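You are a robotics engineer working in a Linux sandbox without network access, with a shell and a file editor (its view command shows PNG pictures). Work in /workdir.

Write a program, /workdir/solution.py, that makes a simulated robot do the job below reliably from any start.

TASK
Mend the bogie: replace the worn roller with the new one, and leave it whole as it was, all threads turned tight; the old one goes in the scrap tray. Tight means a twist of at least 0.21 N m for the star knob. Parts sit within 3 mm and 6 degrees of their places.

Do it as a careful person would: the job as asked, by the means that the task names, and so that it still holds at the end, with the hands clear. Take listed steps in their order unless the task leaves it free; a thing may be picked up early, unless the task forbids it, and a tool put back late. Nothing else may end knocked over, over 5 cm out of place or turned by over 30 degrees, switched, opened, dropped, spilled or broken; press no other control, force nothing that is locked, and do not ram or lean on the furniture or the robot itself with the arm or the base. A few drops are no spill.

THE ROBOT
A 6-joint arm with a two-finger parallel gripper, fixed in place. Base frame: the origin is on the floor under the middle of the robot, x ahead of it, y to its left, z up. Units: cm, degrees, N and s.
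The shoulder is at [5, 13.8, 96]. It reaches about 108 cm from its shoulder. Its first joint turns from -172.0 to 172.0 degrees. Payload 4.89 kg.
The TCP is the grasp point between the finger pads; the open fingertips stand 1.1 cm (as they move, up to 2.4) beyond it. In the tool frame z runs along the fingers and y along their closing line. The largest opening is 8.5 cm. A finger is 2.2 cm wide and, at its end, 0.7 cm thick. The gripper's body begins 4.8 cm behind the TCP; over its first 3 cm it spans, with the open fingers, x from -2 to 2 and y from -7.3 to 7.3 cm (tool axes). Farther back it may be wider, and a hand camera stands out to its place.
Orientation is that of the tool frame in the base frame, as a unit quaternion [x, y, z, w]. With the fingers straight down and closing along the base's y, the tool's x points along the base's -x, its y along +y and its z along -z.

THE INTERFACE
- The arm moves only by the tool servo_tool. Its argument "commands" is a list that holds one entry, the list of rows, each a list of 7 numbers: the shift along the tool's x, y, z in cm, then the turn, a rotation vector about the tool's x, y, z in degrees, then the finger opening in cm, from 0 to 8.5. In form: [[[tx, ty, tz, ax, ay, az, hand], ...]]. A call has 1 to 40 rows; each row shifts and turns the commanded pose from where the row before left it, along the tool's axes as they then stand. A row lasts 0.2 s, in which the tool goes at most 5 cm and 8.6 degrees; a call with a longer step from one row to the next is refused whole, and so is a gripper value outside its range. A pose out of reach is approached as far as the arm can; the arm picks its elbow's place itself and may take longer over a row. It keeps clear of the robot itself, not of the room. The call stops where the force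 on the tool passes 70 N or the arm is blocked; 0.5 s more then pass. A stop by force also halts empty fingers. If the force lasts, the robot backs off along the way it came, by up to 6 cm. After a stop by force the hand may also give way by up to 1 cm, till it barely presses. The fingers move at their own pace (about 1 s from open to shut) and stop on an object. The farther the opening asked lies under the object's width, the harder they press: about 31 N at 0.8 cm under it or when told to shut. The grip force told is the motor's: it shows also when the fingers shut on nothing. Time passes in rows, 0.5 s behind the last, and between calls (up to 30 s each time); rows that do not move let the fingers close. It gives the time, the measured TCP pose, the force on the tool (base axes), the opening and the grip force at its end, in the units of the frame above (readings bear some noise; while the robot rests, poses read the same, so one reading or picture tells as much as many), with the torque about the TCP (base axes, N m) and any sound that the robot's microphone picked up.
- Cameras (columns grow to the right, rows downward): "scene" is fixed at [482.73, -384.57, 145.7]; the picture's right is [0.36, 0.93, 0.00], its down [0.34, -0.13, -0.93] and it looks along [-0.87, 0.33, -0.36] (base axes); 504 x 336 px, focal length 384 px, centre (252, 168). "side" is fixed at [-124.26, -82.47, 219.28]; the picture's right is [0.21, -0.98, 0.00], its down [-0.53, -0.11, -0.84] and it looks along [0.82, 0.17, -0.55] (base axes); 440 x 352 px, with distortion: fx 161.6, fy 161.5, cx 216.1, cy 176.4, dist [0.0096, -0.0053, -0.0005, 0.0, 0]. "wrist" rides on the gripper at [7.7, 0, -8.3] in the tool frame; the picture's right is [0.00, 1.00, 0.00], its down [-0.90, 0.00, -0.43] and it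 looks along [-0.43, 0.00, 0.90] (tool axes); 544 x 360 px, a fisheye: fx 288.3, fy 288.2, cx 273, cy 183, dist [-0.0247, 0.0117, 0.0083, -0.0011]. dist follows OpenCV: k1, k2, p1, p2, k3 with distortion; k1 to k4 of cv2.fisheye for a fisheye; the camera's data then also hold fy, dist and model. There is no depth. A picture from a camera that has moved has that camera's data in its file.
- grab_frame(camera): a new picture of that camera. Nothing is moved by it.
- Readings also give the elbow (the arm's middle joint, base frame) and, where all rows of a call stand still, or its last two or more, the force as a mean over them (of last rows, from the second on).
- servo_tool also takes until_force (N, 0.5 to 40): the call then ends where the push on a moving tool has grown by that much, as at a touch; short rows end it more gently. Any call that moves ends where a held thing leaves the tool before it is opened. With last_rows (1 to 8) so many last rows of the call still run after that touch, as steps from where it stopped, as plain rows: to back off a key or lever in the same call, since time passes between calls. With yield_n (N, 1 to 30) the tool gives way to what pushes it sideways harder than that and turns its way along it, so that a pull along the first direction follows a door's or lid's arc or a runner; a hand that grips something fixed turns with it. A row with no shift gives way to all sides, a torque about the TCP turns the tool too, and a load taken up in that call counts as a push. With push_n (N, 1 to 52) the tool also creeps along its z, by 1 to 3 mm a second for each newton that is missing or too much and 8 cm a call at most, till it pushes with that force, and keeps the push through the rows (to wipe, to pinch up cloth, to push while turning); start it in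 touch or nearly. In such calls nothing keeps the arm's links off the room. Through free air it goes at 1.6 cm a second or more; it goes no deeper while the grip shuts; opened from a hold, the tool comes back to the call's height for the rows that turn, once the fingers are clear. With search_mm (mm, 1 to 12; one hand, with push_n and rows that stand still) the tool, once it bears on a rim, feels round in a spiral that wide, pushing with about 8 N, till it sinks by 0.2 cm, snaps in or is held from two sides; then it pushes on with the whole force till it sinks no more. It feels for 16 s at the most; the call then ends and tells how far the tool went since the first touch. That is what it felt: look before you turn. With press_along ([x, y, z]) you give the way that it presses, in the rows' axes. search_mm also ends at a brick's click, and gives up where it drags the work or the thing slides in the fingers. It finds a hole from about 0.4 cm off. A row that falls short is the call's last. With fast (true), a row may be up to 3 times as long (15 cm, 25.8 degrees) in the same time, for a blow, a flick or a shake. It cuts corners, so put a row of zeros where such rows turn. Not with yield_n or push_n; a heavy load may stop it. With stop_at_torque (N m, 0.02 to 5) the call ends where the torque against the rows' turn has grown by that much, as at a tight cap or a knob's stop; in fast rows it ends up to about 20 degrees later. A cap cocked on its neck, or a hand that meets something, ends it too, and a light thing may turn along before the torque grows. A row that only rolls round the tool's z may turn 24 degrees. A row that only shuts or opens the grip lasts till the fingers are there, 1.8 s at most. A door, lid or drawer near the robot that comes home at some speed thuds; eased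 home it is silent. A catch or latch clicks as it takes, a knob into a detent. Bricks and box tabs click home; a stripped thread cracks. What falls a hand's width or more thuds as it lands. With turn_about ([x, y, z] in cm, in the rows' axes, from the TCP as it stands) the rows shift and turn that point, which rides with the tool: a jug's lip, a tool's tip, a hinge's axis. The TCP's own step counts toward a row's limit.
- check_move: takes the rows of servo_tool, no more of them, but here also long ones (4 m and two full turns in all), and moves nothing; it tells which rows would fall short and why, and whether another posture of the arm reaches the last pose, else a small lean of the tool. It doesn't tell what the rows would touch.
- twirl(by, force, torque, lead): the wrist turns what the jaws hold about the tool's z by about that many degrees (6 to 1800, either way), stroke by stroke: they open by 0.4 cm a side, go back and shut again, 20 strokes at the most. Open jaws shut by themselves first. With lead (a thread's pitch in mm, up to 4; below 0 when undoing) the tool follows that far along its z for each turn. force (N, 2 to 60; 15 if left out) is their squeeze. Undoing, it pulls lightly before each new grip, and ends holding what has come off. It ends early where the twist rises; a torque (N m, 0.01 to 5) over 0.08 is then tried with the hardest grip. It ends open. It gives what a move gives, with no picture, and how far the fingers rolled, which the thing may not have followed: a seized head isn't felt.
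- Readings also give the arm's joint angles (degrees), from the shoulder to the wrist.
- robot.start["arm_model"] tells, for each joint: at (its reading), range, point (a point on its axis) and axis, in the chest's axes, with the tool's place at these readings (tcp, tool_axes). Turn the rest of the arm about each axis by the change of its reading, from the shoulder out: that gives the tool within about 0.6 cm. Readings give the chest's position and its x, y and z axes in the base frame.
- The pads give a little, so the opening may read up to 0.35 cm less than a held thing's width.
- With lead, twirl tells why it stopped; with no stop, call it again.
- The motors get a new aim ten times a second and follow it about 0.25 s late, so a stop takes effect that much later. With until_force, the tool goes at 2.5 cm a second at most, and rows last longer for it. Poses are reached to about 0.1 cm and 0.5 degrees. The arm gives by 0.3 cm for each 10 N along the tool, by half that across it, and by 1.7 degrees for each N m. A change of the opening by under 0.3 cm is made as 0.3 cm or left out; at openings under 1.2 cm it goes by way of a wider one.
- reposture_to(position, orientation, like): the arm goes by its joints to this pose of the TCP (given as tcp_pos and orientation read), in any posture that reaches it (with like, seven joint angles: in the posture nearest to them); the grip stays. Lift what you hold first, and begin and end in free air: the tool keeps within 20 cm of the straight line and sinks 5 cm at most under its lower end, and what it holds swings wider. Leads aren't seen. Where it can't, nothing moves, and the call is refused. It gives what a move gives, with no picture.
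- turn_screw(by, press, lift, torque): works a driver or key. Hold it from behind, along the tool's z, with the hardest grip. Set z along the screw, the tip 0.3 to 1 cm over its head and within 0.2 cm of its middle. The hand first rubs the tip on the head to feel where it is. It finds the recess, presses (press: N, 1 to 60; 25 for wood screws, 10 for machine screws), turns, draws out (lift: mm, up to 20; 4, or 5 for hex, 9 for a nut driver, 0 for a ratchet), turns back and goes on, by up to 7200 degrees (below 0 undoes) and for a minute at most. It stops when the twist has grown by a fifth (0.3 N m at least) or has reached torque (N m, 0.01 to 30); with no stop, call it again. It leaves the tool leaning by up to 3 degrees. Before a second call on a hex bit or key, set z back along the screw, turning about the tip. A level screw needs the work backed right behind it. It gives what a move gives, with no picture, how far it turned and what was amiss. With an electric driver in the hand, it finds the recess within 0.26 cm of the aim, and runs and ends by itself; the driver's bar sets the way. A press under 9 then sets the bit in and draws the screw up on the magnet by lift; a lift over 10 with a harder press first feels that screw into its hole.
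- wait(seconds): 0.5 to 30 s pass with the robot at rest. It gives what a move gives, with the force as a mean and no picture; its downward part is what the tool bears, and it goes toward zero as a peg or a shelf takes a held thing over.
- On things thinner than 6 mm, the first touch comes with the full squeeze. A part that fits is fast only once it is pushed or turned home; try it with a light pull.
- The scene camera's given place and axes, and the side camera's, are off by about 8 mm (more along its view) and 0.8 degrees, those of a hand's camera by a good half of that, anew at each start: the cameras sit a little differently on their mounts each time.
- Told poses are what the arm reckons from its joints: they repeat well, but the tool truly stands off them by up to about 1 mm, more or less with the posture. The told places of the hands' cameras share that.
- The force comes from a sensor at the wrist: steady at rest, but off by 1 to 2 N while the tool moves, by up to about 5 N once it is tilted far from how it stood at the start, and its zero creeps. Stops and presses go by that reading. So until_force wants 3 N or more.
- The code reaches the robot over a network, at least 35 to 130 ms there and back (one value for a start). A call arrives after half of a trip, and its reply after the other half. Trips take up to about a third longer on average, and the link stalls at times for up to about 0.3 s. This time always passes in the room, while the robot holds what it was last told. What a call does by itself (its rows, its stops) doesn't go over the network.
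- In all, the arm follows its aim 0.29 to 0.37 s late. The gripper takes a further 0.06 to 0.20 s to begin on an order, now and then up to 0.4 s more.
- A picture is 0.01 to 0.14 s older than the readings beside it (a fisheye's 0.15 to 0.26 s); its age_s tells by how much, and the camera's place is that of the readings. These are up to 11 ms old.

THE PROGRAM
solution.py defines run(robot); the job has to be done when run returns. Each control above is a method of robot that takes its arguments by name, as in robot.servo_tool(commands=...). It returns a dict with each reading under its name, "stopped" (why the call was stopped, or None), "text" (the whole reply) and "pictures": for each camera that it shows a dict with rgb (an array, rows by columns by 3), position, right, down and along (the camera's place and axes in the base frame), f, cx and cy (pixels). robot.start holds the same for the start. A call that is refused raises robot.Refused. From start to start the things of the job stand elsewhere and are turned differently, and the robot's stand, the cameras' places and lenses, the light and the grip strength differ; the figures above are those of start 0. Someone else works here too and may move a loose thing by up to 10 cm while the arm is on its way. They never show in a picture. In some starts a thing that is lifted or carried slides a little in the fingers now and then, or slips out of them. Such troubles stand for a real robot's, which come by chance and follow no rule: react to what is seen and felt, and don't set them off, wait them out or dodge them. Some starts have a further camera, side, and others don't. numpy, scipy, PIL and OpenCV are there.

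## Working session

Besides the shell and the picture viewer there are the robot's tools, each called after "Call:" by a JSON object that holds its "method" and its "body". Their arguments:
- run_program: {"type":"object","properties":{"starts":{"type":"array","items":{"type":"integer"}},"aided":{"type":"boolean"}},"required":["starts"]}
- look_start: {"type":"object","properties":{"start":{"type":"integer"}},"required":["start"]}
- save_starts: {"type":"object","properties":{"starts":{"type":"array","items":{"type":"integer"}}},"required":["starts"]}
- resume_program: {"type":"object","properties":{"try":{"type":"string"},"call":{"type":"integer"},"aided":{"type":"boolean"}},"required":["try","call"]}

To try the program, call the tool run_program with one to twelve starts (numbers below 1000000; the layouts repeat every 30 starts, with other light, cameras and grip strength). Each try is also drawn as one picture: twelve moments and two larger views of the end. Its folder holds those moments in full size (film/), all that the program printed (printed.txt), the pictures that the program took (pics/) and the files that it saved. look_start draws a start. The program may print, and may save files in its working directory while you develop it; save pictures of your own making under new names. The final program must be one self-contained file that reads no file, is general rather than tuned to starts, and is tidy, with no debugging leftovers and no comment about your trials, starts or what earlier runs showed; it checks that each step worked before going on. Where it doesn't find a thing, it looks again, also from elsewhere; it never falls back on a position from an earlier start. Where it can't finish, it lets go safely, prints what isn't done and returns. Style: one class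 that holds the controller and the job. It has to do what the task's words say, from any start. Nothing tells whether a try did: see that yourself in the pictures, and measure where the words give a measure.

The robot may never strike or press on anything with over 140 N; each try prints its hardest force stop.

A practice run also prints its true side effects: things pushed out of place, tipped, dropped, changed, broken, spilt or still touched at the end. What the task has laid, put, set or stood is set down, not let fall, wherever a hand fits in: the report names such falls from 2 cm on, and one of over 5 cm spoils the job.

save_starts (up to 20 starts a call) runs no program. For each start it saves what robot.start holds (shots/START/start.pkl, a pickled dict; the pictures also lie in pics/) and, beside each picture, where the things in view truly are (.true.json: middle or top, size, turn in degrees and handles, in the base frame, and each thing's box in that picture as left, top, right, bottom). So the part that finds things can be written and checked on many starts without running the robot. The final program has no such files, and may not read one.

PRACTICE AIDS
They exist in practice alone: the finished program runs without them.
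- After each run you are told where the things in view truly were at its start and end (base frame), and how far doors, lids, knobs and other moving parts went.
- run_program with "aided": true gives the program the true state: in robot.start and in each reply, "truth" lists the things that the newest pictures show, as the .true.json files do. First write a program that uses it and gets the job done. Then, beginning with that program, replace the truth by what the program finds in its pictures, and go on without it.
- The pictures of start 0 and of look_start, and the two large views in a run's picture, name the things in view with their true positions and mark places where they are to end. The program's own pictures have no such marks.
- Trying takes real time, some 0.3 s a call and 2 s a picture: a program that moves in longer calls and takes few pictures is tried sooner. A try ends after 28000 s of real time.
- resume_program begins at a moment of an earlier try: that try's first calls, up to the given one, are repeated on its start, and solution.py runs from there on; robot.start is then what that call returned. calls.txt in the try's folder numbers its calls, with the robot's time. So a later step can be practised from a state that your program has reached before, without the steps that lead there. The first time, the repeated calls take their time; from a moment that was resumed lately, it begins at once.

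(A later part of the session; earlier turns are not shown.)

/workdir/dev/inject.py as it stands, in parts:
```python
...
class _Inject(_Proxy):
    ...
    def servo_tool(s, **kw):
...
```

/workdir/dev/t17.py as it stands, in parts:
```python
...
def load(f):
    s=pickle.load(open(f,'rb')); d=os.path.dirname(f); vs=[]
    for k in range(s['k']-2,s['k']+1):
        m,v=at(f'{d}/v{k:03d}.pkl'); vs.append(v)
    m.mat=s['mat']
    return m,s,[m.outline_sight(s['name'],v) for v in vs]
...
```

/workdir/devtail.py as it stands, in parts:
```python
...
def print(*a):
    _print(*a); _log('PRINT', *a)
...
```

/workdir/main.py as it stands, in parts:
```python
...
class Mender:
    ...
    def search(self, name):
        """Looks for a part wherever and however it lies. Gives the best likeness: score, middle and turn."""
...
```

Call:
{"method": "run_program", "body": {"starts": [112,113,114,115,116,117,118,119,120,121,122,123], "aided": false}}

```text
start 112: the program ran to its end; ended at 562 s after 233 calls; force stops 0; side effects: none; picture: runs/028_start112/film.png
truly, at the start (base frame, cm): bogie base middle [43.3, 73.8, 78.1], turned -39.0 degrees; bronze spacer middle [39.7, 76.7, 79.8], turned -39.0 degrees; roller middle [39.7, 76.7, 77.8], turned -39.0 degrees; bronze spacer middle [46.8, 70.8, 79.8], turned -39.0 degrees; roller middle [46.9, 48.1, 75.5], turned -82.0 degrees; bridge plate middle [43.3, 73.8, 80.9], turned -39.0 degrees; star knob middle [39.7, 76.7, 82.1], turned -39.0 degrees; star knob middle [46.8, 70.8, 82.1], turned -39.0 degrees; worn roller middle [46.8, 70.8, 77.8], turned -39.0 degrees; scrap top [70.0, 67.2, 74.4], turned 3.0 degrees
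truly, at the end (base frame, cm): bogie base middle [43.4, 73.7, 78.1], turned -39.0 degrees; roller middle [39.8, 76.6, 77.8], turned -39.0 degrees; roller middle [46.9, 70.8, 77.8], turned 16.0 degrees; bridge plate middle [43.5, 73.7, 80.9], turned -40.0 degrees; star knob middle [39.8, 76.6, 82.1], turned -76.0 degrees; star knob middle [46.9, 70.8, 82.1], turned 134.0 degrees; worn roller middle [69.0, 65.6, 75.9], turned -85.0 degrees; scrap top [70.0, 67.2, 74.4], turned 3.0 degrees; leaflet middle [45.1, 98.9, 87.3], turned 0.0 degrees; scrap tray middle [70.0, 67.2, 75.6], turned 3.0 degrees
second knob: turned with 0.39 N m
first knob: turned with 0.48 N m
The bogie is mended.

start 113: the program ran to its end; ended at 570 s after 244 calls; force stops 0; side effects: none; picture: runs/028_start113/film.png
truly, at the start (base frame, cm): bogie base middle [26.0, 42.1, 78.1], turned 27.0 degrees; roller middle [21.9, 40.0, 77.8], turned 27.0 degrees; roller middle [7.2, 71.1, 75.5], turned -128.0 degrees; bridge plate middle [26.0, 42.1, 80.9], turned 27.0 degrees; star knob middle [21.9, 40.0, 82.1], turned 27.0 degrees; star knob middle [30.1, 44.2, 82.1], turned 27.0 degrees; worn roller middle [30.1, 44.2, 77.8], turned 27.0 degrees; scrap top [53.1, 54.9, 74.4], turned -65.0 degrees; scrap tray middle [53.1, 54.9, 75.6], turned -65.0 degrees
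truly, at the end (base frame, cm): bogie base middle [25.8, 42.3, 78.1], turned 27.0 degrees; roller middle [21.7, 40.2, 77.8], turned 27.0 degrees; roller middle [29.9, 44.4, 77.8], turned 112.0 degrees; bridge plate middle [25.8, 42.3, 80.9], turned 27.0 degrees; star knob middle [21.7, 40.2, 82.1], turned -75.0 degrees; star knob middle [29.9, 44.3, 82.1], turned -65.0 degrees; worn roller middle [52.9, 54.6, 75.9], turned -155.0 degrees; scrap top [53.1, 54.9, 74.4], turned -65.0 degrees; scrap tray middle [53.1, 54.9, 75.6], turned -65.0 degrees
new roller: the fingers did not close on it
second knob: turned with 0.32 N m
first knob: turned with 0.33 N m
The bogie is mended.

start 114: the program ran to its end; ended at 604 s after 239 calls; force stops 0; side effects: none; picture: runs/028_start114/film.png
truly, at the start (base frame, cm): bogie base middle [25.0, 64.7, 78.1], turned -8.0 degrees; roller middle [20.5, 65.4, 77.8], turned -8.0 degrees; roller middle [12.3, 50.8, 75.5], turned -175.0 degrees; bridge plate middle [25.0, 64.7, 80.9], turned -8.0 degrees; star knob middle [20.5, 65.4, 82.1], turned -8.0 degrees; star knob middle [29.6, 64.1, 82.1], turned -8.0 degrees; worn roller middle [29.6, 64.1, 77.8], turned -8.0 degrees; scrap top [60.0, 62.2, 74.4], turned 3.0 degrees
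truly, at the end (base frame, cm): bogie base middle [25.0, 64.8, 78.1], turned -8.0 degrees; roller middle [20.5, 65.4, 77.8], turned -8.0 degrees; roller middle [29.5, 64.2, 77.8], turned -49.0 degrees; bridge plate middle [25.1, 64.8, 80.9], turned -8.0 degrees; star knob middle [20.5, 65.4, 82.1], turned -71.0 degrees; star knob middle [29.6, 64.1, 82.1], turned -47.0 degrees; worn roller middle [60.0, 61.8, 75.9], turned -85.0 degrees; leaflet middle [24.4, 90.9, 87.3], turned -3.0 degrees
plate: the fingers did not close on it
second knob: turned with 0.34 N m
first knob: turned with 0.31 N m
The bogie is mended.

start 115: the program ran to its end; ended at 640 s after 280 calls; force stops 0; side effects: none; picture: runs/028_start115/film.png
truly, at the start (base frame, cm): bogie base middle [49.9, 62.1, 78.1], turned -33.0 degrees; roller middle [46.1, 64.7, 77.8], turned -33.0 degrees; roller middle [31.8, 62.3, 75.5], turned -73.0 degrees; bridge plate middle [49.9, 62.1, 80.9], turned -33.0 degrees; star knob middle [46.1, 64.7, 82.1], turned -33.0 degrees; star knob middle [53.8, 59.6, 82.1], turned -33.0 degrees; worn roller middle [53.8, 59.6, 77.8], turned -33.0 degrees; scrap top [75.0, 57.2, 74.4], turned 3.0 degrees
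truly, at the end (base frame, cm): bogie base middle [49.9, 62.1, 78.1], turned -34.0 degrees; roller middle [46.1, 64.7, 77.8], turned -34.0 degrees; roller middle [53.7, 59.6, 77.8], turned 51.0 degrees; bridge plate middle [49.9, 62.2, 80.9], turned -34.0 degrees; star knob middle [46.1, 64.7, 82.1], turned -92.0 degrees; star knob middle [53.7, 59.6, 82.1], turned -55.0 degrees; worn roller middle [73.6, 56.0, 75.9], turned -94.0 degrees; scrap top [75.0, 57.2, 74.4], turned 3.0 degrees; leaflet middle [50.4, 88.7, 87.3], turned -9.0 degrees; scrap tray middle [75.0, 57.2, 75.6], turned 3.0 degrees
plate: it slipped out of the fingers
new roller: it slipped out of the fingers
new roller: it slipped out of the fingers
plate: it has shifted in the fingers
second knob: turned with 0.32 N m
first knob: turned with 0.39 N m
The bogie is mended.

start 116: the program ran to its end; ended at 684 s after 275 calls; force stops 0; side effects: none; picture: runs/028_start116/film.png
truly, at the start (base frame, cm): bogie base middle [19.4, 53.0, 78.1], turned -21.0 degrees; roller middle [15.1, 54.6, 77.8], turned -21.0 degrees; roller middle [16.3, 74.8, 75.5], turned -142.0 degrees; bridge plate middle [19.4, 53.0, 80.9], turned -21.0 degrees; star knob middle [15.1, 54.6, 82.1], turned -21.0 degrees; star knob middle [23.7, 51.3, 82.1], turned -21.0 degrees; worn roller middle [23.7, 51.3, 77.8], turned -21.0 degrees; scrap top [33.3, 76.8, 74.4], turned 177.0 degrees
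truly, at the end (base frame, cm): bogie base middle [19.4, 52.8, 78.1], turned -21.0 degrees; roller middle [15.1, 54.5, 77.8], turned -21.0 degrees; roller middle [23.7, 51.2, 77.8], turned -50.0 degrees; bridge plate middle [19.4, 52.8, 80.9], turned -21.0 degrees; star knob middle [15.1, 54.4, 82.1], turned -81.0 degrees; star knob middle [23.7, 51.1, 82.1], turned -26.0 degrees; scrap top [33.3, 76.8, 74.4], turned 177.0 degrees; scrap tray middle [33.3, 76.8, 75.6], turned 177.0 degrees
plate: it slipped out of the fingers
plate: the fingers met something on the way down
plate: it slipped out of the fingers
spacer: the fingers did not close on it
second knob: turned with 0.33 N m
first knob: turned with 0.39 N m
The bogie is mended.

start 117: the program ran to its end; ended at 592 s after 240 calls; force stops 0; side effects: none; picture: runs/028_start117/film.png
truly, at the start (base frame, cm): bogie base middle [42.6, 36.3, 78.1], turned 46.0 degrees; bronze spacer middle [45.8, 39.6, 79.8], turned 46.0 degrees; roller middle [21.4, 44.4, 75.5], turned -101.0 degrees; bridge plate middle [42.6, 36.3, 80.9], turned 46.0 degrees; star knob middle [45.8, 39.6, 82.1], turned 46.0 degrees; worn roller middle [45.8, 39.6, 77.8], turned 46.0 degrees; scrap top [70.0, 57.2, 74.4], turned 3.0 degrees; oil can middle [-10.0, 89.7, 83.3], turned 15.0 degrees; leaflet middle [40.2, 82.0, 87.3], turned -3.0 degrees
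truly, at the end (base frame, cm): bogie base middle [42.7, 36.3, 78.1], turned 46.0 degrees; roller middle [39.5, 33.0, 77.8], turned 46.0 degrees; roller middle [45.9, 39.6, 77.8], turned 146.0 degrees; bridge plate middle [42.7, 36.3, 80.9], turned 46.0 degrees; star knob middle [39.5, 33.0, 82.1], turned 8.0 degrees; star knob middle [45.9, 39.6, 82.1], turned -79.0 degrees; worn roller middle [69.7, 57.1, 75.9], turned -90.0 degrees; scrap top [70.0, 57.2, 74.4], turned 3.0 degrees
new roller: the fingers did not close on it
second knob: turned with 0.39 N m
first knob: turned with 0.38 N m
The bogie is mended.

start 118: the program ran to its end; ended at 556 s after 222 calls; force stops 0; side effects: none; picture: runs/028_start118/film.png
truly, at the start (base frame, cm): bogie base middle [38.3, 58.4, 78.1], turned 34.0 degrees; roller middle [34.4, 55.8, 77.8], turned 34.0 degrees; roller middle [9.0, 70.1, 75.5], turned 157.0 degrees; bridge plate middle [38.3, 58.4, 80.9], turned 34.0 degrees; star knob middle [34.4, 55.8, 82.1], turned 34.0 degrees; star knob middle [42.1, 60.9, 82.1], turned 34.0 degrees; worn roller middle [42.1, 60.9, 77.8], turned 34.0 degrees; scrap top [65.0, 57.2, 74.4], turned 3.0 degrees
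truly, at the end (base frame, cm): bogie base middle [38.2, 58.2, 78.1], turned 34.0 degrees; roller middle [34.3, 55.6, 77.8], turned 34.0 degrees; roller middle [42.0, 60.7, 77.8], turned -30.0 degrees; bridge plate middle [38.2, 58.3, 80.9], turned 34.0 degrees; star knob middle [34.3, 55.6, 82.1], turned -35.0 degrees; star knob middle [42.0, 60.7, 82.1], turned -60.0 degrees; worn roller middle [64.8, 57.0, 75.9], turned -89.0 degrees; scrap top [65.0, 57.2, 74.4], turned 3.0 degrees; leaflet middle [40.7, 85.5, 87.3], turned 11.0 degrees; scrap tray middle [65.0, 57.2, 75.6], turned 3.0 degrees
second knob: turned with 0.31 N m
first knob: turned with 0.34 N m
The bogie is mended.

start 119: the program ran to its end; ended at 581 s after 239 calls; force stops 0; side effects: none; picture: runs/028_start119/film.png
truly, at the start (base frame, cm): bogie base middle [23.6, 64.5, 78.1], turned -54.0 degrees; roller middle [20.9, 68.2, 77.8], turned -54.0 degrees; roller middle [46.8, 59.8, 75.5], turned 43.0 degrees; bridge plate middle [23.6, 64.5, 80.9], turned -54.0 degrees; star knob middle [20.9, 68.2, 82.1], turned -54.0 degrees; star knob middle [26.4, 60.8, 82.1], turned -54.0 degrees; worn roller middle [26.4, 60.8, 77.8], turned -54.0 degrees; scrap top [65.0, 62.2, 74.4], turned 3.0 degrees; leaflet middle [33.6, 89.5, 87.3], turned 6.0 degrees
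truly, at the end (base frame, cm): bogie base middle [23.6, 64.5, 78.1], turned -54.0 degrees; roller middle [20.9, 68.2, 77.8], turned -54.0 degrees; roller middle [26.4, 60.8, 77.8], turned 127.0 degrees; bridge plate middle [23.6, 64.5, 80.9], turned -54.0 degrees; star knob middle [20.9, 68.2, 82.1], turned -46.0 degrees; star knob middle [26.3, 60.8, 82.1], turned 136.0 degrees; leaflet middle [33.6, 89.5, 87.3], turned 6.0 degrees
second knob: turned with 0.41 N m
first knob: the fingers did not close on it
first knob: turned with 0.32 N m
The bogie is mended.

start 120: the program ran to its end; ended at 555 s after 228 calls; force stops 0; side effects: none; picture: runs/028_start120/film.png
truly, at the start (base frame, cm): bogie base middle [36.3, 66.5, 78.1], turned 22.0 degrees; bronze spacer middle [32.0, 64.8, 79.8], turned 22.0 degrees; roller middle [32.0, 64.8, 77.8], turned 22.0 degrees; bronze spacer middle [40.6, 68.2, 79.8], turned 22.0 degrees; roller middle [14.7, 64.9, 75.5], turned 76.0 degrees; bridge plate middle [36.3, 66.5, 80.9], turned 22.0 degrees; star knob middle [32.0, 64.8, 82.1], turned 22.0 degrees; star knob middle [40.6, 68.2, 82.1], turned 22.0 degrees; worn roller middle [40.6, 68.2, 77.8], turned 22.0 degrees; scrap top [65.0, 72.2, 74.4], turned 3.0 degrees
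truly, at the end (base frame, cm): bogie base middle [36.3, 66.5, 78.1], turned 22.0 degrees; roller middle [32.1, 64.8, 77.8], turned 22.0 degrees; roller middle [40.6, 68.3, 77.8], turned -131.0 degrees; bridge plate middle [36.4, 66.6, 80.9], turned 22.0 degrees; star knob middle [32.1, 64.8, 82.1], turned -40.0 degrees; star knob middle [40.6, 68.2, 82.1], turned -28.0 degrees; worn roller middle [63.6, 70.7, 75.9], turned -90.0 degrees; scrap top [65.0, 72.2, 74.4], turned 3.0 degrees; leaflet middle [37.4, 99.3, 87.3], turned -16.0 degrees; scrap tray middle [65.0, 72.2, 75.6], turned 3.0 degrees
second knob: turned with 0.39 N m
first knob: turned with 0.37 N m
The bogie is mended.

start 121: the program ran to its end; ended at 553 s after 221 calls; force stops 0; side effects: none; picture: runs/028_start121/film.png
truly, at the start (base frame, cm): bogie base middle [26.2, 65.7, 78.1], turned 1.0 degrees; bronze spacer middle [21.6, 65.6, 79.8], turned 1.0 degrees; roller middle [21.6, 65.6, 77.8], turned 1.0 degrees; bronze spacer middle [30.8, 65.8, 79.8], turned 1.0 degrees; roller middle [18.0, 55.2, 75.5], turned 91.0 degrees; bridge plate middle [26.2, 65.7, 80.9], turned 1.0 degrees; star knob middle [30.8, 65.8, 82.1], turned 1.0 degrees; worn roller middle [30.8, 65.8, 77.8], turned 1.0 degrees; scrap top [65.0, 62.2, 74.4], turned 3.0 degrees
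truly, at the end (base frame, cm): bogie base middle [26.2, 65.5, 78.1], turned 1.0 degrees; roller middle [21.6, 65.4, 77.8], turned 1.0 degrees; roller middle [30.7, 65.6, 77.8], turned -132.0 degrees; bridge plate middle [26.2, 65.5, 80.9], turned 1.0 degrees; star knob middle [21.6, 65.4, 82.1], turned -52.0 degrees; star knob middle [30.8, 65.6, 82.1], turned -46.0 degrees; leaflet middle [33.9, 87.2, 87.3], turned 0.0 degrees
second knob: turned with 0.31 N m
first knob: turned with 0.35 N m
The bogie is mended.

start 122: the program ran to its end; ended at 556 s after 224 calls; force stops 0; side effects: none; picture: runs/028_start122/film.png
truly, at the start (base frame, cm): bogie base middle [46.6, 68.2, 78.1], turned 32.0 degrees; roller middle [42.7, 65.8, 77.8], turned 32.0 degrees; roller middle [22.7, 70.4, 75.5], turned 70.0 degrees; bridge plate middle [46.6, 68.2, 80.9], turned 32.0 degrees; star knob middle [42.7, 65.8, 82.1], turned 32.0 degrees; star knob middle [50.5, 70.7, 82.1], turned 32.0 degrees; scrap top [70.0, 72.2, 74.4], turned 3.0 degrees
truly, at the end (base frame, cm): bogie base middle [46.5, 68.2, 78.1], turned 32.0 degrees; roller middle [42.7, 65.8, 77.8], turned 32.0 degrees; roller middle [50.4, 70.7, 77.8], turned -124.0 degrees; bridge plate middle [46.6, 68.3, 80.9], turned 33.0 degrees; star knob middle [42.7, 65.8, 82.1], turned -27.0 degrees; star knob middle [50.4, 70.7, 82.1], turned -54.0 degrees; worn roller middle [68.3, 70.7, 75.9], turned -92.0 degrees; scrap top [70.0, 72.2, 74.4], turned 3.0 degrees; leaflet middle [34.3, 96.0, 87.3], turned -8.0 degrees; scrap tray middle [70.0, 72.2, 75.6], turned 3.0 degrees
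second knob: turned with 0.32 N m
first knob: turned with 0.33 N m
The bogie is mended.

start 123: the program ran to its end; ended at 546 s after 228 calls; force stops 0; side effects: none; picture: runs/028_start123/film.png
truly, at the start (base frame, cm): bogie base middle [41.6, 64.3, 78.1], turned 14.0 degrees; bronze spacer middle [37.1, 63.2, 79.8], turned 14.0 degrees; roller middle [37.1, 63.2, 77.8], turned 14.0 degrees; bronze spacer middle [46.1, 65.4, 79.8], turned 14.0 degrees; roller middle [20.4, 50.9, 75.5], turned 9.0 degrees; bridge plate middle [41.6, 64.3, 80.9], turned 14.0 degrees; star knob middle [37.1, 63.2, 82.1], turned 14.0 degrees; star knob middle [46.1, 65.4, 82.1], turned 14.0 degrees; worn roller middle [46.1, 65.4, 77.8], turned 14.0 degrees; scrap top [65.0, 57.2, 74.4], turned 3.0 degrees
truly, at the end (base frame, cm): bogie base middle [41.6, 64.3, 78.1], turned 14.0 degrees; roller middle [37.2, 63.2, 77.8], turned 14.0 degrees; roller middle [46.1, 65.4, 77.8], turned 161.0 degrees; bridge plate middle [41.6, 64.3, 80.9], turned 14.0 degrees; star knob middle [37.2, 63.2, 82.1], turned -34.0 degrees; star knob middle [46.1, 65.4, 82.1], turned -47.0 degrees; worn roller middle [64.7, 57.2, 75.9], turned -90.0 degrees; scrap top [65.0, 57.2, 74.4], turned 3.0 degrees; leaflet middle [28.0, 86.5, 87.3], turned -13.0 degrees; scrap tray middle [65.0, 57.2, 75.6], turned 3.0 degrees
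second knob: turned with 0.39 N m
first knob: turned with 0.36 N m
The bogie is mended.
```

```bash
cd /workdir && ls runs/028_start119 runs/028_start119/film && ls runs/028_start119/pics | wc -l && cut -c1-220 runs/028_start119/calls.txt | tail -50
```

```text
runs/028_start119:
calls.txt
film
film.png
pics
printed.txt
solution.py

runs/028_start119/film:
00_0s.png
01_32s.png
02_59s.png
03_89s.png
04_116s.png
05_147s.png
06_199s.png
07_248s.png
08_315s.png
09_393s.png
10_491s.png
11_581s.png
110
190 444.2 s servo_tool
191 445.6 s servo_tool
192 447.8 s servo_tool
193 447.9 s grab_frame
194 449.4 s servo_tool
195 455.3 s servo_tool
196 456.6 s servo_tool
197 457.9 s servo_tool
198 459.2 s servo_tool
199 462.0 s servo_tool
200 462.1 s grab_frame
201 464.3 s servo_tool
202 464.4 s grab_frame
203 466.6 s servo_tool
204 466.7 s grab_frame
205 474.2 s servo_tool
206 474.4 s grab_frame
207 476.6 s servo_tool
208 476.7 s grab_frame
209 478.9 s servo_tool
210 479.0 s grab_frame
211 483.5 s servo_tool
212 490.6 s servo_tool
213 492.1 s servo_tool
214 492.2 s grab_frame
215 495.1 s servo_tool
216 495.1 s grab_frame
217 498.8 s servo_tool
218 501.7 s servo_tool
219 510.2 s servo_tool
220 511.8 s servo_tool
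221 516.0 s servo_tool
222 520.3 s servo_tool
223 524.2 s servo_tool
224 529.1 s servo_tool
225 533.3 s servo_tool
226 537.5 s servo_tool
227 541.6 s servo_tool
228 546.7 s servo_tool
229 550.8 s servo_tool
230 559.6 s servo_tool
231 564.6 s servo_tool
232 571.8 s servo_tool
233 573.8 s servo_tool
234 575.7 s servo_tool
235 576.8 s servo_tool
236 577.9 s servo_tool
237 579.2 s servo_tool
238 580.3 s servo_tool
239 581.5 s servo_tool
```

View /workdir/runs/028_start119/film.png

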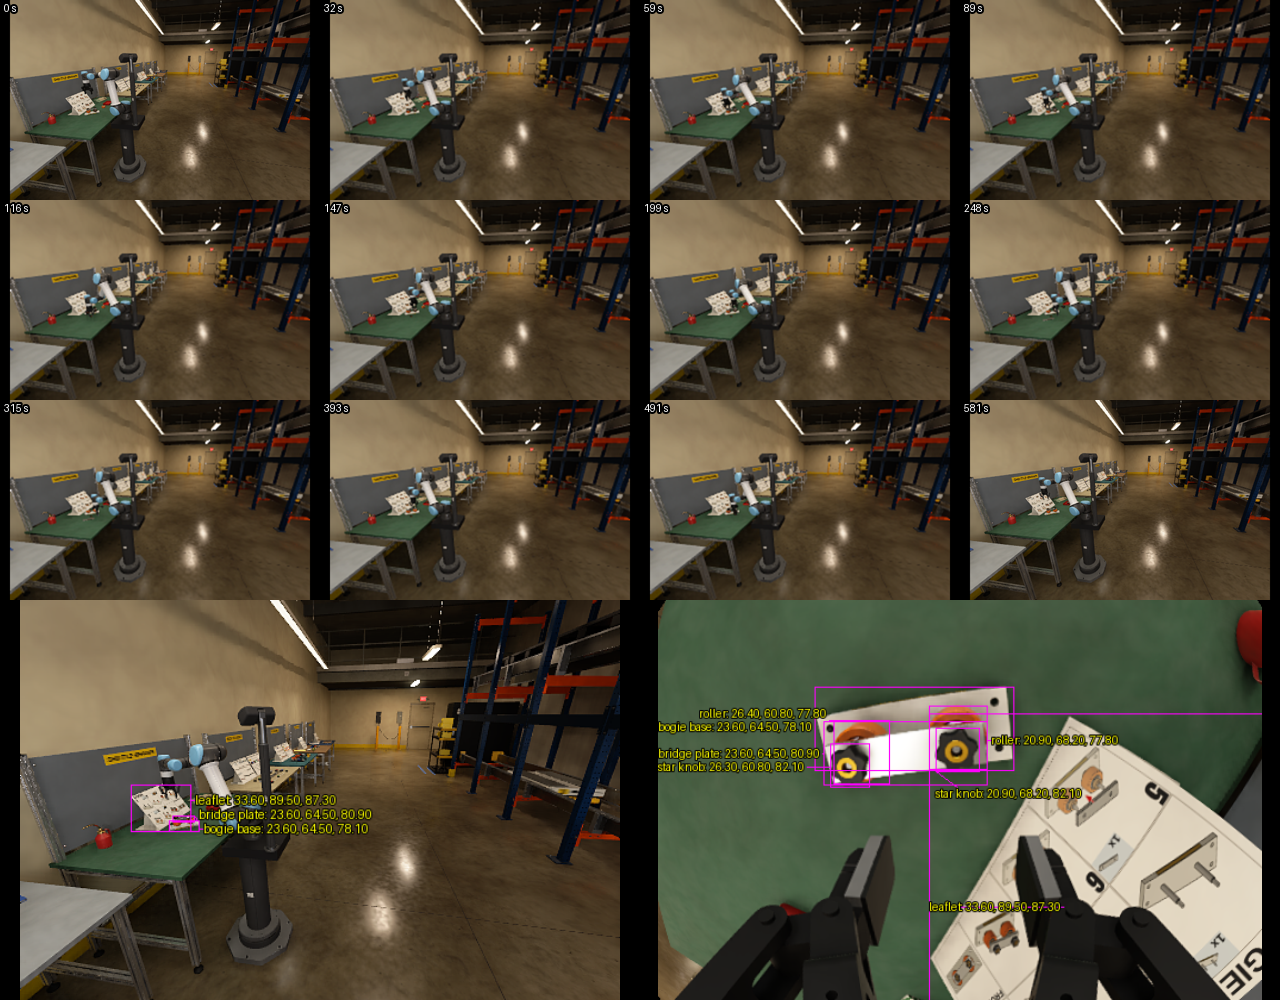

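```bash
cd /workdir && ls runs/028_start119/pics | head -6 && cat runs/028_start119/pics/$(ls runs/028_start119/pics | grep wrist.json | sed -n 5p) | head -c 700; echo; cat > dev/endcheck.py <<'EOF'
"""Montage per try: tray after the release, spacer at its seat, plate at its seat, end view."""
import sys, glob, json, numpy as np
from PIL import Image, ImageDraw
rows = []
for run in sys.argv[1:]:
    pics = []
    for j in sorted(glob.glob(f'runs/{run}/pics/*_wrist.json')):
        d = json.load(open(j)); pics.append((j.replace('.json', '.png'), np.array(d['position'])))
    z = np.array([p[1][2] for p in pics])
    def last(h, tol=0.22):
        i = np.where(np.abs(z - h) < tol)[0]
        return i[-1] if len(i) else 0
    tray = [i for i in range(len(z)) if 106.5 < z[i] < 111 and i > 12]
    idx = [tray[-1] if tray else 0, last(74.05 + 5.3 + 0.17 + 2.33 + 8.3), last(74.05 + 6.5 + 0.15 + 2.25 + 8.3)]
    tiles = [Image.open(pics[i][0]).convert('RGB') for i in idx]
    tiles = [tiles[0].resize((300, 200))] + [t.crop((122, 130, 422, 330)) for t in tiles[1:]]
    tiles.append(Image.open(f'runs/{run}/film.png').convert('RGB').crop((658, 600, 1262, 1000)).resize((300, 200)))
    row = Image.new('RGB', (1200, 200))
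    for k, t in enumerate(tiles): row.paste(t, (300 * k, 0))
    ImageDraw.Draw(row).text((4, 4), run + ' ' + ' '.join(pics[i][0].split('/')[-1][:3] for i in idx), fill='white')
    rows.append(row)
m = Image.new('RGB', (1200, 200 * len(rows)))
for k, r in enumerate(rows): m.paste(r, (0, 200 * k))
m.save('pics/' + 'end_%s.png' % sys.argv[1])
EOF
python3 dev/endcheck.py 028_start11{2,3,4,5,6,7} && python3 dev/endcheck.py 028_start11{8,9} 028_start12{0,1,2,3} && ls pics/end_*
```

```text
000_scene.json
000_scene.png
000_side.json
000_side.png
000_wrist.json
000_wrist.png
{"position": [5.23, 47.11, 97.33], "right": [-0.612, 0.7908, 0.0028], "down": [0.7137, 0.5507, 0.4327], "along": [0.3406, 0.2668, -0.9016], "f": 288.3, "cx": 273.0, "cy": 183.0, "fy": 288.2, "dist": [-0.0247, 0.0117, 0.0083, -0.0011], "model": "fisheye", "age_s": 0.243}
pics/end_028_start112.png
pics/end_028_start118.png
```

View /workdir/pics/end_028_start112.png

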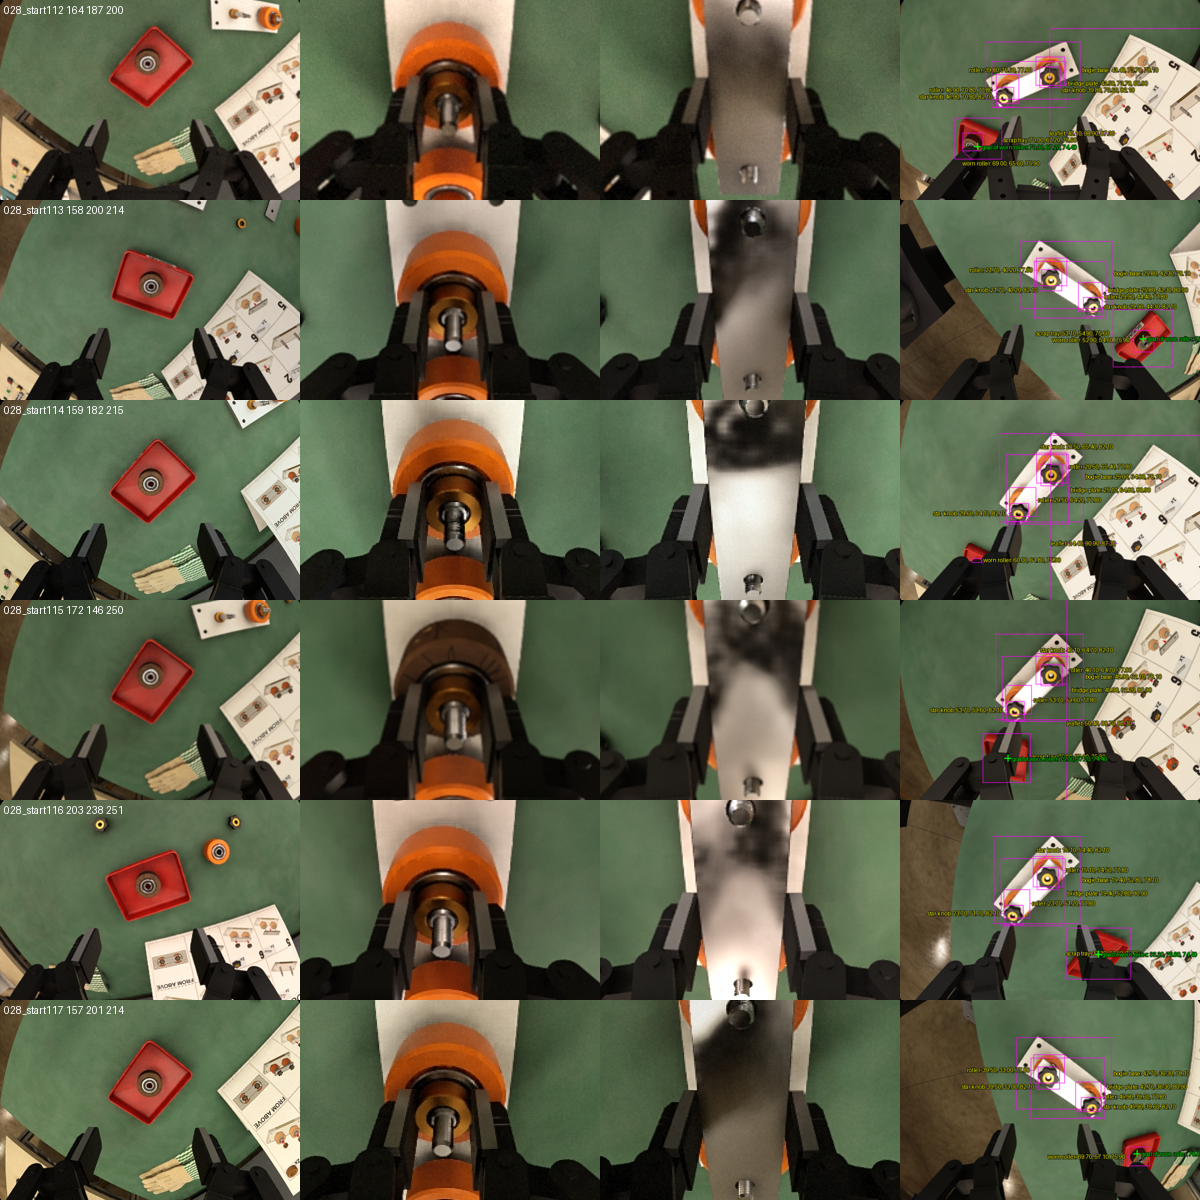

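View /workdir/pics/end_028_start118.png

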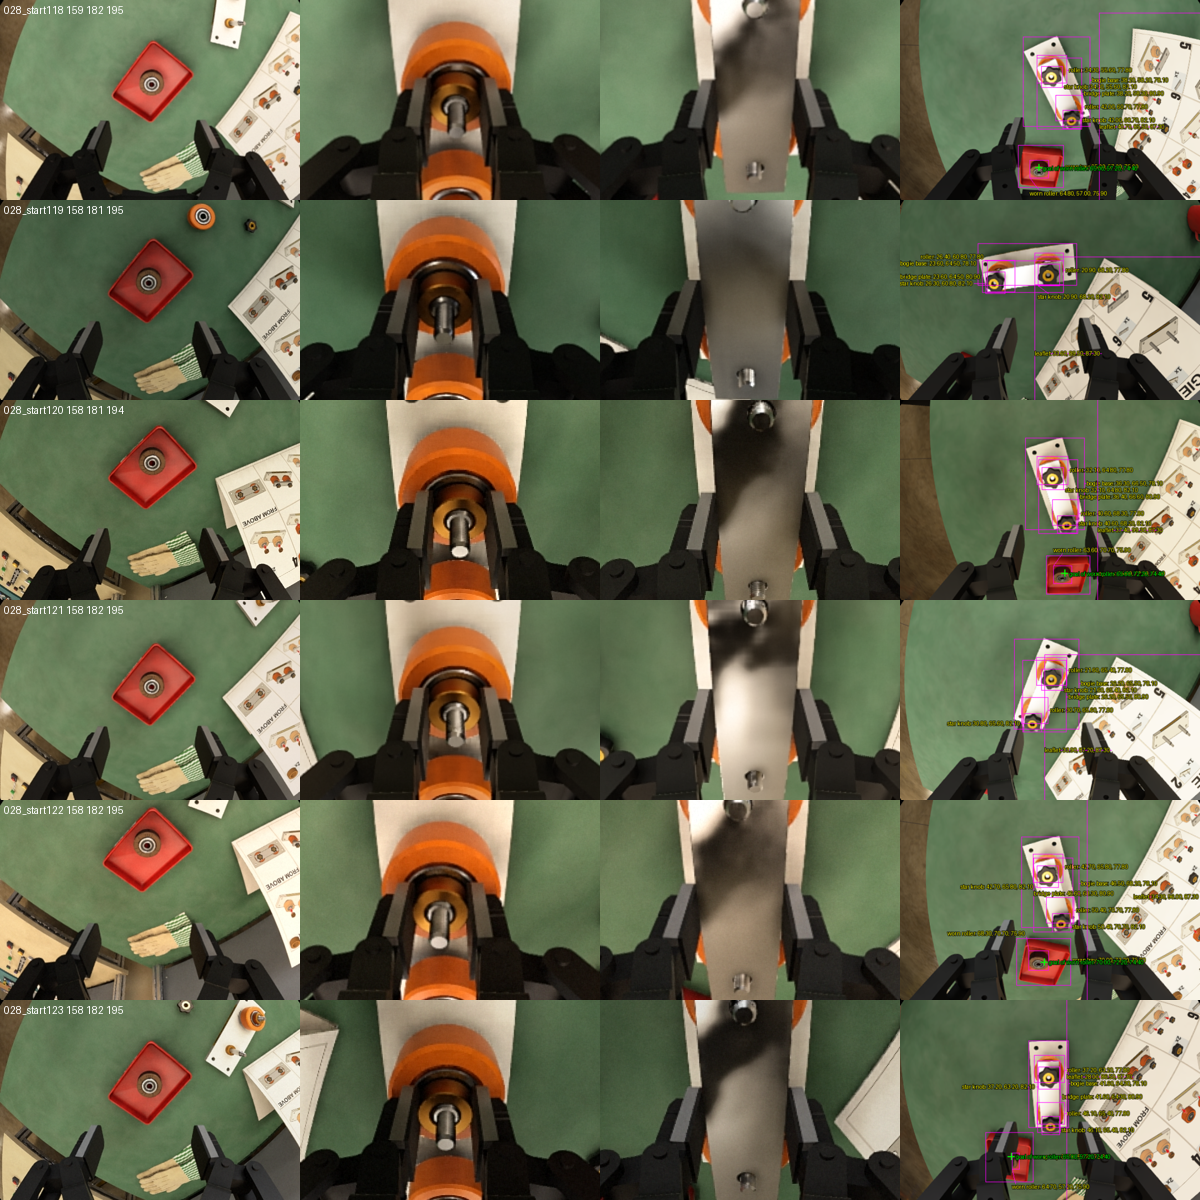

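```bash
cd /workdir && python3 - <<'EOF'
import glob, json
from PIL import Image, ImageDraw
js = [j for j in sorted(glob.glob('runs/028_start115/pics/*_wrist.json')) if 174 <= int(j.split('/')[-1][:3]) <= 256]
print(len(js))
m = Image.new('RGB', (272 * 5, 180 * ((len(js) + 4) // 5)))
for k, j in enumerate(js):
    t = Image.open(j.replace('.json', '.png')).convert('RGB').resize((272, 180))
    ImageDraw.Draw(t).text((3, 3), j.split('/')[-1][:3] + ' z%.2f' % json.load(open(j))['position'][2], fill='yellow')
    m.paste(t, (272 * (k % 5), 180 * (k // 5)))
m.save('pics/m115.png')
EOF
```

```text
24
```

View /workdir/pics/m115.png

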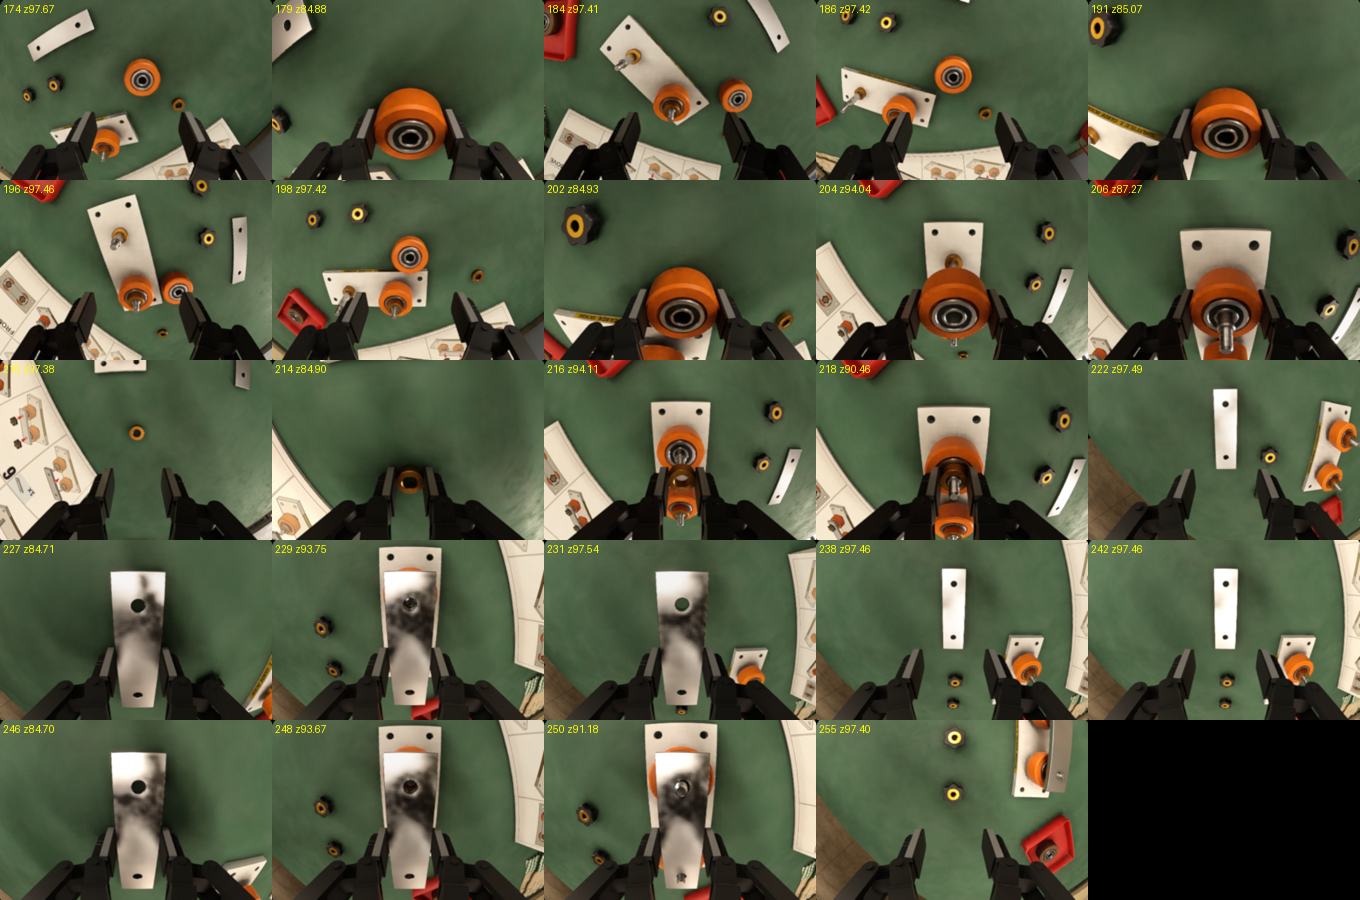

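```bash
cd /workdir && python3 - <<'EOF'
import glob, re
for f in sorted(glob.glob('runs/027_*/log.txt')):
    seq = []
    for l in open(f):
        if ' tighten<' in l or 'go<tighten' in l or 'grip<tighten' in l:
            m = re.search(r'j6 (\S+) .* Tz (\S+) gap (\S+) gf (\S+)', l)
            if 'go<tighten' in l:
                z = float(m[2]); seq.append('|')
            elif 'grip<' not in l:
                seq.append('%.2f' % (float(m[2]) - z))
        elif 'twist<screw_on' in l and 'torque' in l.split('gf')[1]:
            m = re.search(r'Tz (\S+)', l); seq.append(' [stop %s]' % m[1])
    print(f[5:17], ' '.join(seq))
EOF
python3 - <<'EOF'
from PIL import Image
Image.open('/workdir/runs/028_start115/pics/222_wrist.png').crop((424, 60, 544, 280)).resize((480, 880), Image.LANCZOS).save('/workdir/pics/m115b.png')
EOF
```

```text
027_start100  [stop -0.12] | 0.05 0.16 0.04 0.31  [stop -0.08] | 0.15 0.13 0.25 0.36
027_start101  [stop -0.1] | 0.14 0.16 0.23 0.30 0.32  [stop -0.12] | 0.12 0.21 0.25 0.17 0.22 0.08 0.25 0.35
027_start102  [stop -0.09] | 0.11 0.15 0.22 0.23 0.31  [stop -0.13] | 0.15 0.18 0.31
027_start103  [stop -0.14] | 0.18 0.14 0.28 0.31  [stop -0.12] | 0.17 0.27 0.33
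027_start104  [stop -0.11] | 0.19 0.23 0.27 0.35  [stop -0.15] | 0.24 0.26 0.34
027_start105  [stop -0.11] | 0.15 0.26 0.25 0.36  [stop -0.09] | 0.10 0.29 0.33
027_start106  [stop -0.16] | 0.15 0.25 0.32  [stop -0.17] | 0.19 0.22 0.26 0.31
027_start107  [stop -0.15] | 0.12 0.22 0.23 0.30 0.21 0.32  [stop -0.14] | 0.13 0.15 0.20 0.38
027_start108  [stop -0.12] | 0.04 0.13 0.34  [stop -0.12] | 0.17 0.23 0.22 0.29 0.27 0.39
027_start109  [stop -0.06] | 0.06 0.14 0.17 0.31  [stop -0.12] | 0.20 0.24 0.35
027_start110  [stop -0.1] | 0.10 0.14 0.23 0.30 0.38  [stop -0.16] | 0.19 0.26 0.29 0.29 0.40
027_start111  [stop -0.15] | 0.17 0.32  [stop -0.12] | 0.15 0.25 0.29 0.33
```

View /workdir/pics/m115b.png

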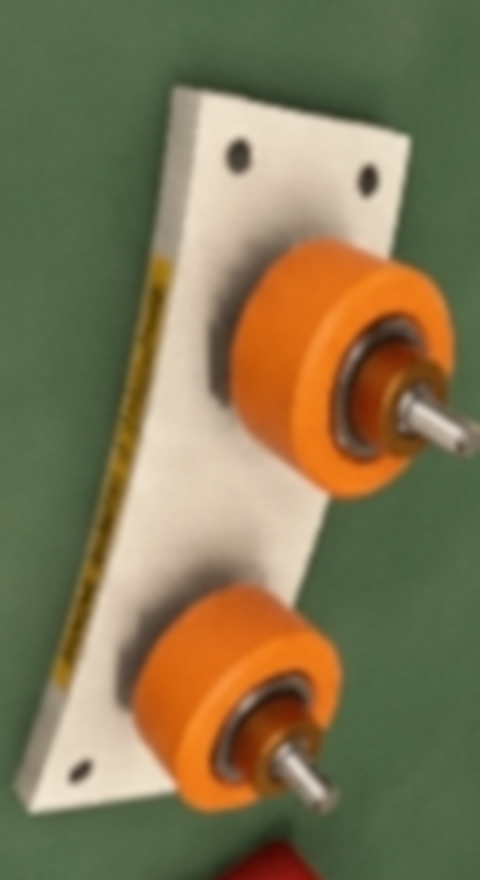

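```bash
cd /workdir && cat > dev/exp_twist.py <<'EOF'
import numpy as np
SIGN = %d
def run(robot):
    def step(a, o, n=1):
        return robot.servo_tool(commands=[[[0, 0, 0, 0, 0, a, o]] + [[0, 0, 0, 0, 0, 0, o]] * n])
    z = [step(0, 4.9)['torque'][2] for _ in range(4)]
    print('zero', z); z = np.mean(z)
    r = step(0, 1.8); r = step(0, 1.8)
    print('grip', r['finger_gap'], r['gripper_force'], [round(step(0, 1.8)['torque'][2] - z, 2) for _ in range(4)])
    for k in range(14):
        r = step(SIGN * 1.5, 1.8)
        t = [r['torque'][2] - z] + [step(0, 1.8)['torque'][2] - z for _ in range(4)]
        print(r['joint angles'][-1], r['finger_gap'], np.round(t, 2).tolist())
        if np.median(t) > 0.42: break
    step(0, 4.9)
EOF
python3 -c "open('/workdir/solution.py','w').write(open('/workdir/dev/exp_twist.py').read().replace('%d','-1'))"
```

```text
(no output)
```

Call:
{"method": "resume_program", "body": {"try": "028_start119", "call": 237, "aided": true}}

```text
start 119: the program ran to its end; ended at 671 s after 81 calls; force stops 0; side effects: none; picture: runs/029_start119/film.png
truly, at the start (base frame, cm): bogie base middle [23.6, 64.5, 78.1], turned -54.0 degrees; roller middle [20.9, 68.2, 77.8], turned -54.0 degrees; roller middle [46.8, 59.8, 75.5], turned 43.0 degrees; bridge plate middle [23.6, 64.5, 80.9], turned -54.0 degrees; star knob middle [20.9, 68.2, 82.1], turned -54.0 degrees; star knob middle [26.4, 60.8, 82.1], turned -54.0 degrees; worn roller middle [26.4, 60.8, 77.8], turned -54.0 degrees; scrap top [65.0, 62.2, 74.4], turned 3.0 degrees; leaflet middle [33.6, 89.5, 87.3], turned 6.0 degrees
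truly, at the end (base frame, cm): bogie base middle [23.6, 64.5, 78.1], turned -54.0 degrees; roller middle [20.9, 68.2, 77.8], turned -54.0 degrees; roller middle [26.4, 60.8, 77.8], turned 127.0 degrees; bridge plate middle [23.6, 64.5, 80.9], turned -54.0 degrees; star knob middle [20.9, 68.2, 82.1], turned -26.0 degrees; star knob middle [26.3, 60.8, 82.1], turned 136.0 degrees; worn roller middle [64.8, 61.7, 75.9], turned -90.0 degrees; scrap top [65.0, 62.2, 74.4], turned 3.0 degrees; leaflet middle [33.6, 89.5, 87.3], turned 6.0 degrees; oil can middle [-15.0, 94.7, 83.3], turned 15.0 degrees
zero [0.01, 0.0, 0.0, 0.0]
grip 3.17 36.8 [np.float64(0.08), np.float64(-0.01), np.float64(0.07), np.float64(0.02)]
37.1 3.17 [-0.16, -0.11, -0.09, -0.02, -0.03]
35.4 3.17 [-0.16, -0.01, 0.03, -0.04, -0.07]
33.9 3.17 [-0.21, -0.07, 0.03, -0.02, -0.04]
32.4 3.17 [-0.1, -0.04, -0.04, -0.02, -0.07]
30.9 3.17 [-0.15, -0.05, -0.0, 0.03, -0.01]
29.3 3.17 [-0.06, 0.02, 0.01, -0.07, -0.07]
27.8 3.17 [-0.04, -0.01, -0.01, -0.08, 0.05]
26.3 3.17 [-0.08, -0.05, -0.05, -0.05, -0.0]
24.7 3.17 [-0.09, 0.03, -0.03, -0.01, 0.01]
23.2 3.17 [-0.06, -0.04, -0.03, -0.03, -0.02]
21.7 3.17 [-0.06, -0.03, -0.02, -0.02, -0.02]
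20.2 3.17 [-0.05, -0.04, -0.03, -0.02, -0.03]
18.7 3.17 [-0.03, -0.02, -0.02, -0.01, -0.0]
17.2 3.17 [-0.02, -0.02, -0.01, -0.01, -0.0]
```

```bash
cd /workdir && sed -n 18,45p runs/028_start119/calls.txt | tr '\n' ';'; echo; grep -n "unscrew" runs/027_start100/log.txt | head -14 | cut -c1-200; ls dev | tr '\n' ' '; ls runs | tr '\n' ' ' | cut -c1-900
```

```text
18 35.2 s grab_frame;19 37.1 s servo_tool;20 37.2 s grab_frame;21 39.1 s servo_tool;22 39.2 s grab_frame;23 43.6 s servo_tool;24 43.7 s grab_frame;25 46.2 s servo_tool;26 46.3 s grab_frame;27 47.5 s servo_tool;28 50.2 s servo_tool;29 54.6 s servo_tool;30 58.7 s servo_tool;31 63.0 s servo_tool;32 67.1 s servo_tool;33 71.2 s servo_tool;34 75.4 s servo_tool;35 79.7 s servo_tool;36 83.8 s servo_tool;37 87.9 s servo_tool;38 89.3 s servo_tool;39 93.5 s servo_tool;40 97.6 s servo_tool;41 99.0 s servo_tool;42 103.2 s servo_tool;43 107.5 s servo_tool;44 109.2 s servo_tool;45 109.3 s grab_frame;
48:25 t 40.2 go<travel<hover<unscrew  p [45.62, 64.23, 88.04] tilt [0.0, 0.0] j6 106.4 F [-0.6, 0.7, 0.6] Tz -0.01 gap 5.0 gf 0.0  
49:26 PIC v010 look<hover<unscrew<park
52:27 t 41.5 go<reach_for<unscrew<park  p [45.53, 64.25, 88.06] tilt [-0.1, -0.1] j6 165.4 F [-1.0, 1.0, 0.4] Tz 0.02 gap 5.0 gf 0.1  
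53:28 t 44.2 feel<reach_for<unscrew<park {'until_force': 5} p [45.53, 64.21, 84.02] tilt [0.0, 0.0] j6 165.3 F [0.2, 0.5, -0.1] Tz 0.01 gap 5.0 gf 0.0  
54:29 t 48.4 twist<unscrew<park  p [45.5, 64.23, 84.15] tilt [-0.1, -0.0] j6 -164.9 F [0.2, 0.6, 1.0] Tz 0.0 gap 3.29 gf 27.2  
55:30 t 52.3 go<unscrew<park  p [45.52, 64.19, 84.18] tilt [0.2, -0.1] j6 165.5 F [-0.4, 0.5, -0.3] Tz 0.0 gap 4.37 gf 0.2  
56:31 t 56.3 twist<unscrew<park  p [45.5, 64.21, 84.3] tilt [0.2, 0.1] j6 -164.9 F [0.5, 0.2, 0.3] Tz 0.0 gap 3.29 gf 28.6  
57:32 t 60.5 go<unscrew<park  p [45.52, 64.19, 84.23] tilt [-0.1, 0.1] j6 165.0 F [0.1, -0.1, 0.9] Tz 0.01 gap 4.37 gf 0.0  
58:33 t 64.6 twist<unscrew<park  p [45.47, 64.2, 84.25] tilt [-0.3, 0.0] j6 -165.2 F [-3.0, 1.3, -0.6] Tz -0.02 gap 3.26 gf 27.8  
59:34 t 68.6 go<unscrew<park  p [45.49, 64.19, 84.51] tilt [0.1, -0.4] j6 165.5 F [0.0, 0.0, -0.1] Tz 0.01 gap 4.37 gf 0.0  
60:35 t 72.8 twist<unscrew<park  p [45.46, 64.18, 84.64] tilt [-0.1, -0.1] j6 -165.0 F [-3.8, 1.4, 0.3] Tz -0.02 gap 3.29 gf 25.4  
61:36 t 76.8 go<unscrew<park  p [45.64, 64.24, 84.46] tilt [0.1, -0.1] j6 165.4 F [-0.8, 1.0, -0.2] Tz 0.01 gap 4.29 gf 0.1  
62:37 t 80.8 twist<unscrew<park  p [45.59, 64.28, 84.59] tilt [0.1, 0.0] j6 -164.6 F [-1.3, 0.7, 0.3] Tz 0.0 gap 3.29 gf 28.8  
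63:38 t 82.3 feel<threaded<unscrew<park {'until_force': 5} p [45.59, 64.29, 84.59] tilt [0.1, 0.0] j6 -164.5 F [-1.3, 0.1, -0.7] Tz 0.04 gap 3.29 gf 28.2 stopped in row 5: the force on the tool change
cal.pkl col.py collect.py crop.py endcheck.py exp_drag.py exp_flip.py exp_reach.py exp_settle.py exp_twist.py inject.py main_v1.py main_v2.py main_v3.py main_v4.py main_v5.py main_v6.py mk.py off.py ov.py quiet.py res.py t1.py t10.py t11.py t12.py t13.py t14.py t15.py t16.py t17.py t18.py t19.py t2.py t20.py t3.py t4.py t5.py t6.py t7.py t8.py t9.py tv.py v0.py vis.py vw.py 002_start1 004_start4 005_start4 006_start4 007_start4 008_start0 008_start1 008_start10 008_start11 008_start12 008_start2 008_start3 008_start5 008_start6 008_start7 008_start8 008_start9 009_start13 009_start14 009_start15 009_start16 009_start17 009_start18 009_start19 009_start20 009_start21 009_start22 009_start23 009_start24 010_start25 010_start26 010_start27 010_start28 010_start29 010_start34 010_start53 010_start57 011_start12 011_start4 012_start30 012_start33 012_start34 012_start42 013_start0 014_start61 014_start62 014_start65 014_start66 015_start67 015_start68 015_start69 015_start70 015_start71 015_start73 015_start74 015_start75 015_start76 015_start77 015_start78 015_start79 016_start0 017_start0 018_start68 018_start75 018_start80 018_start81 018_start82 018_start83 018_start84 018_start85 018_start86 018_start87 018_start88 018_start89 019_start81 020_start67 021_st
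```

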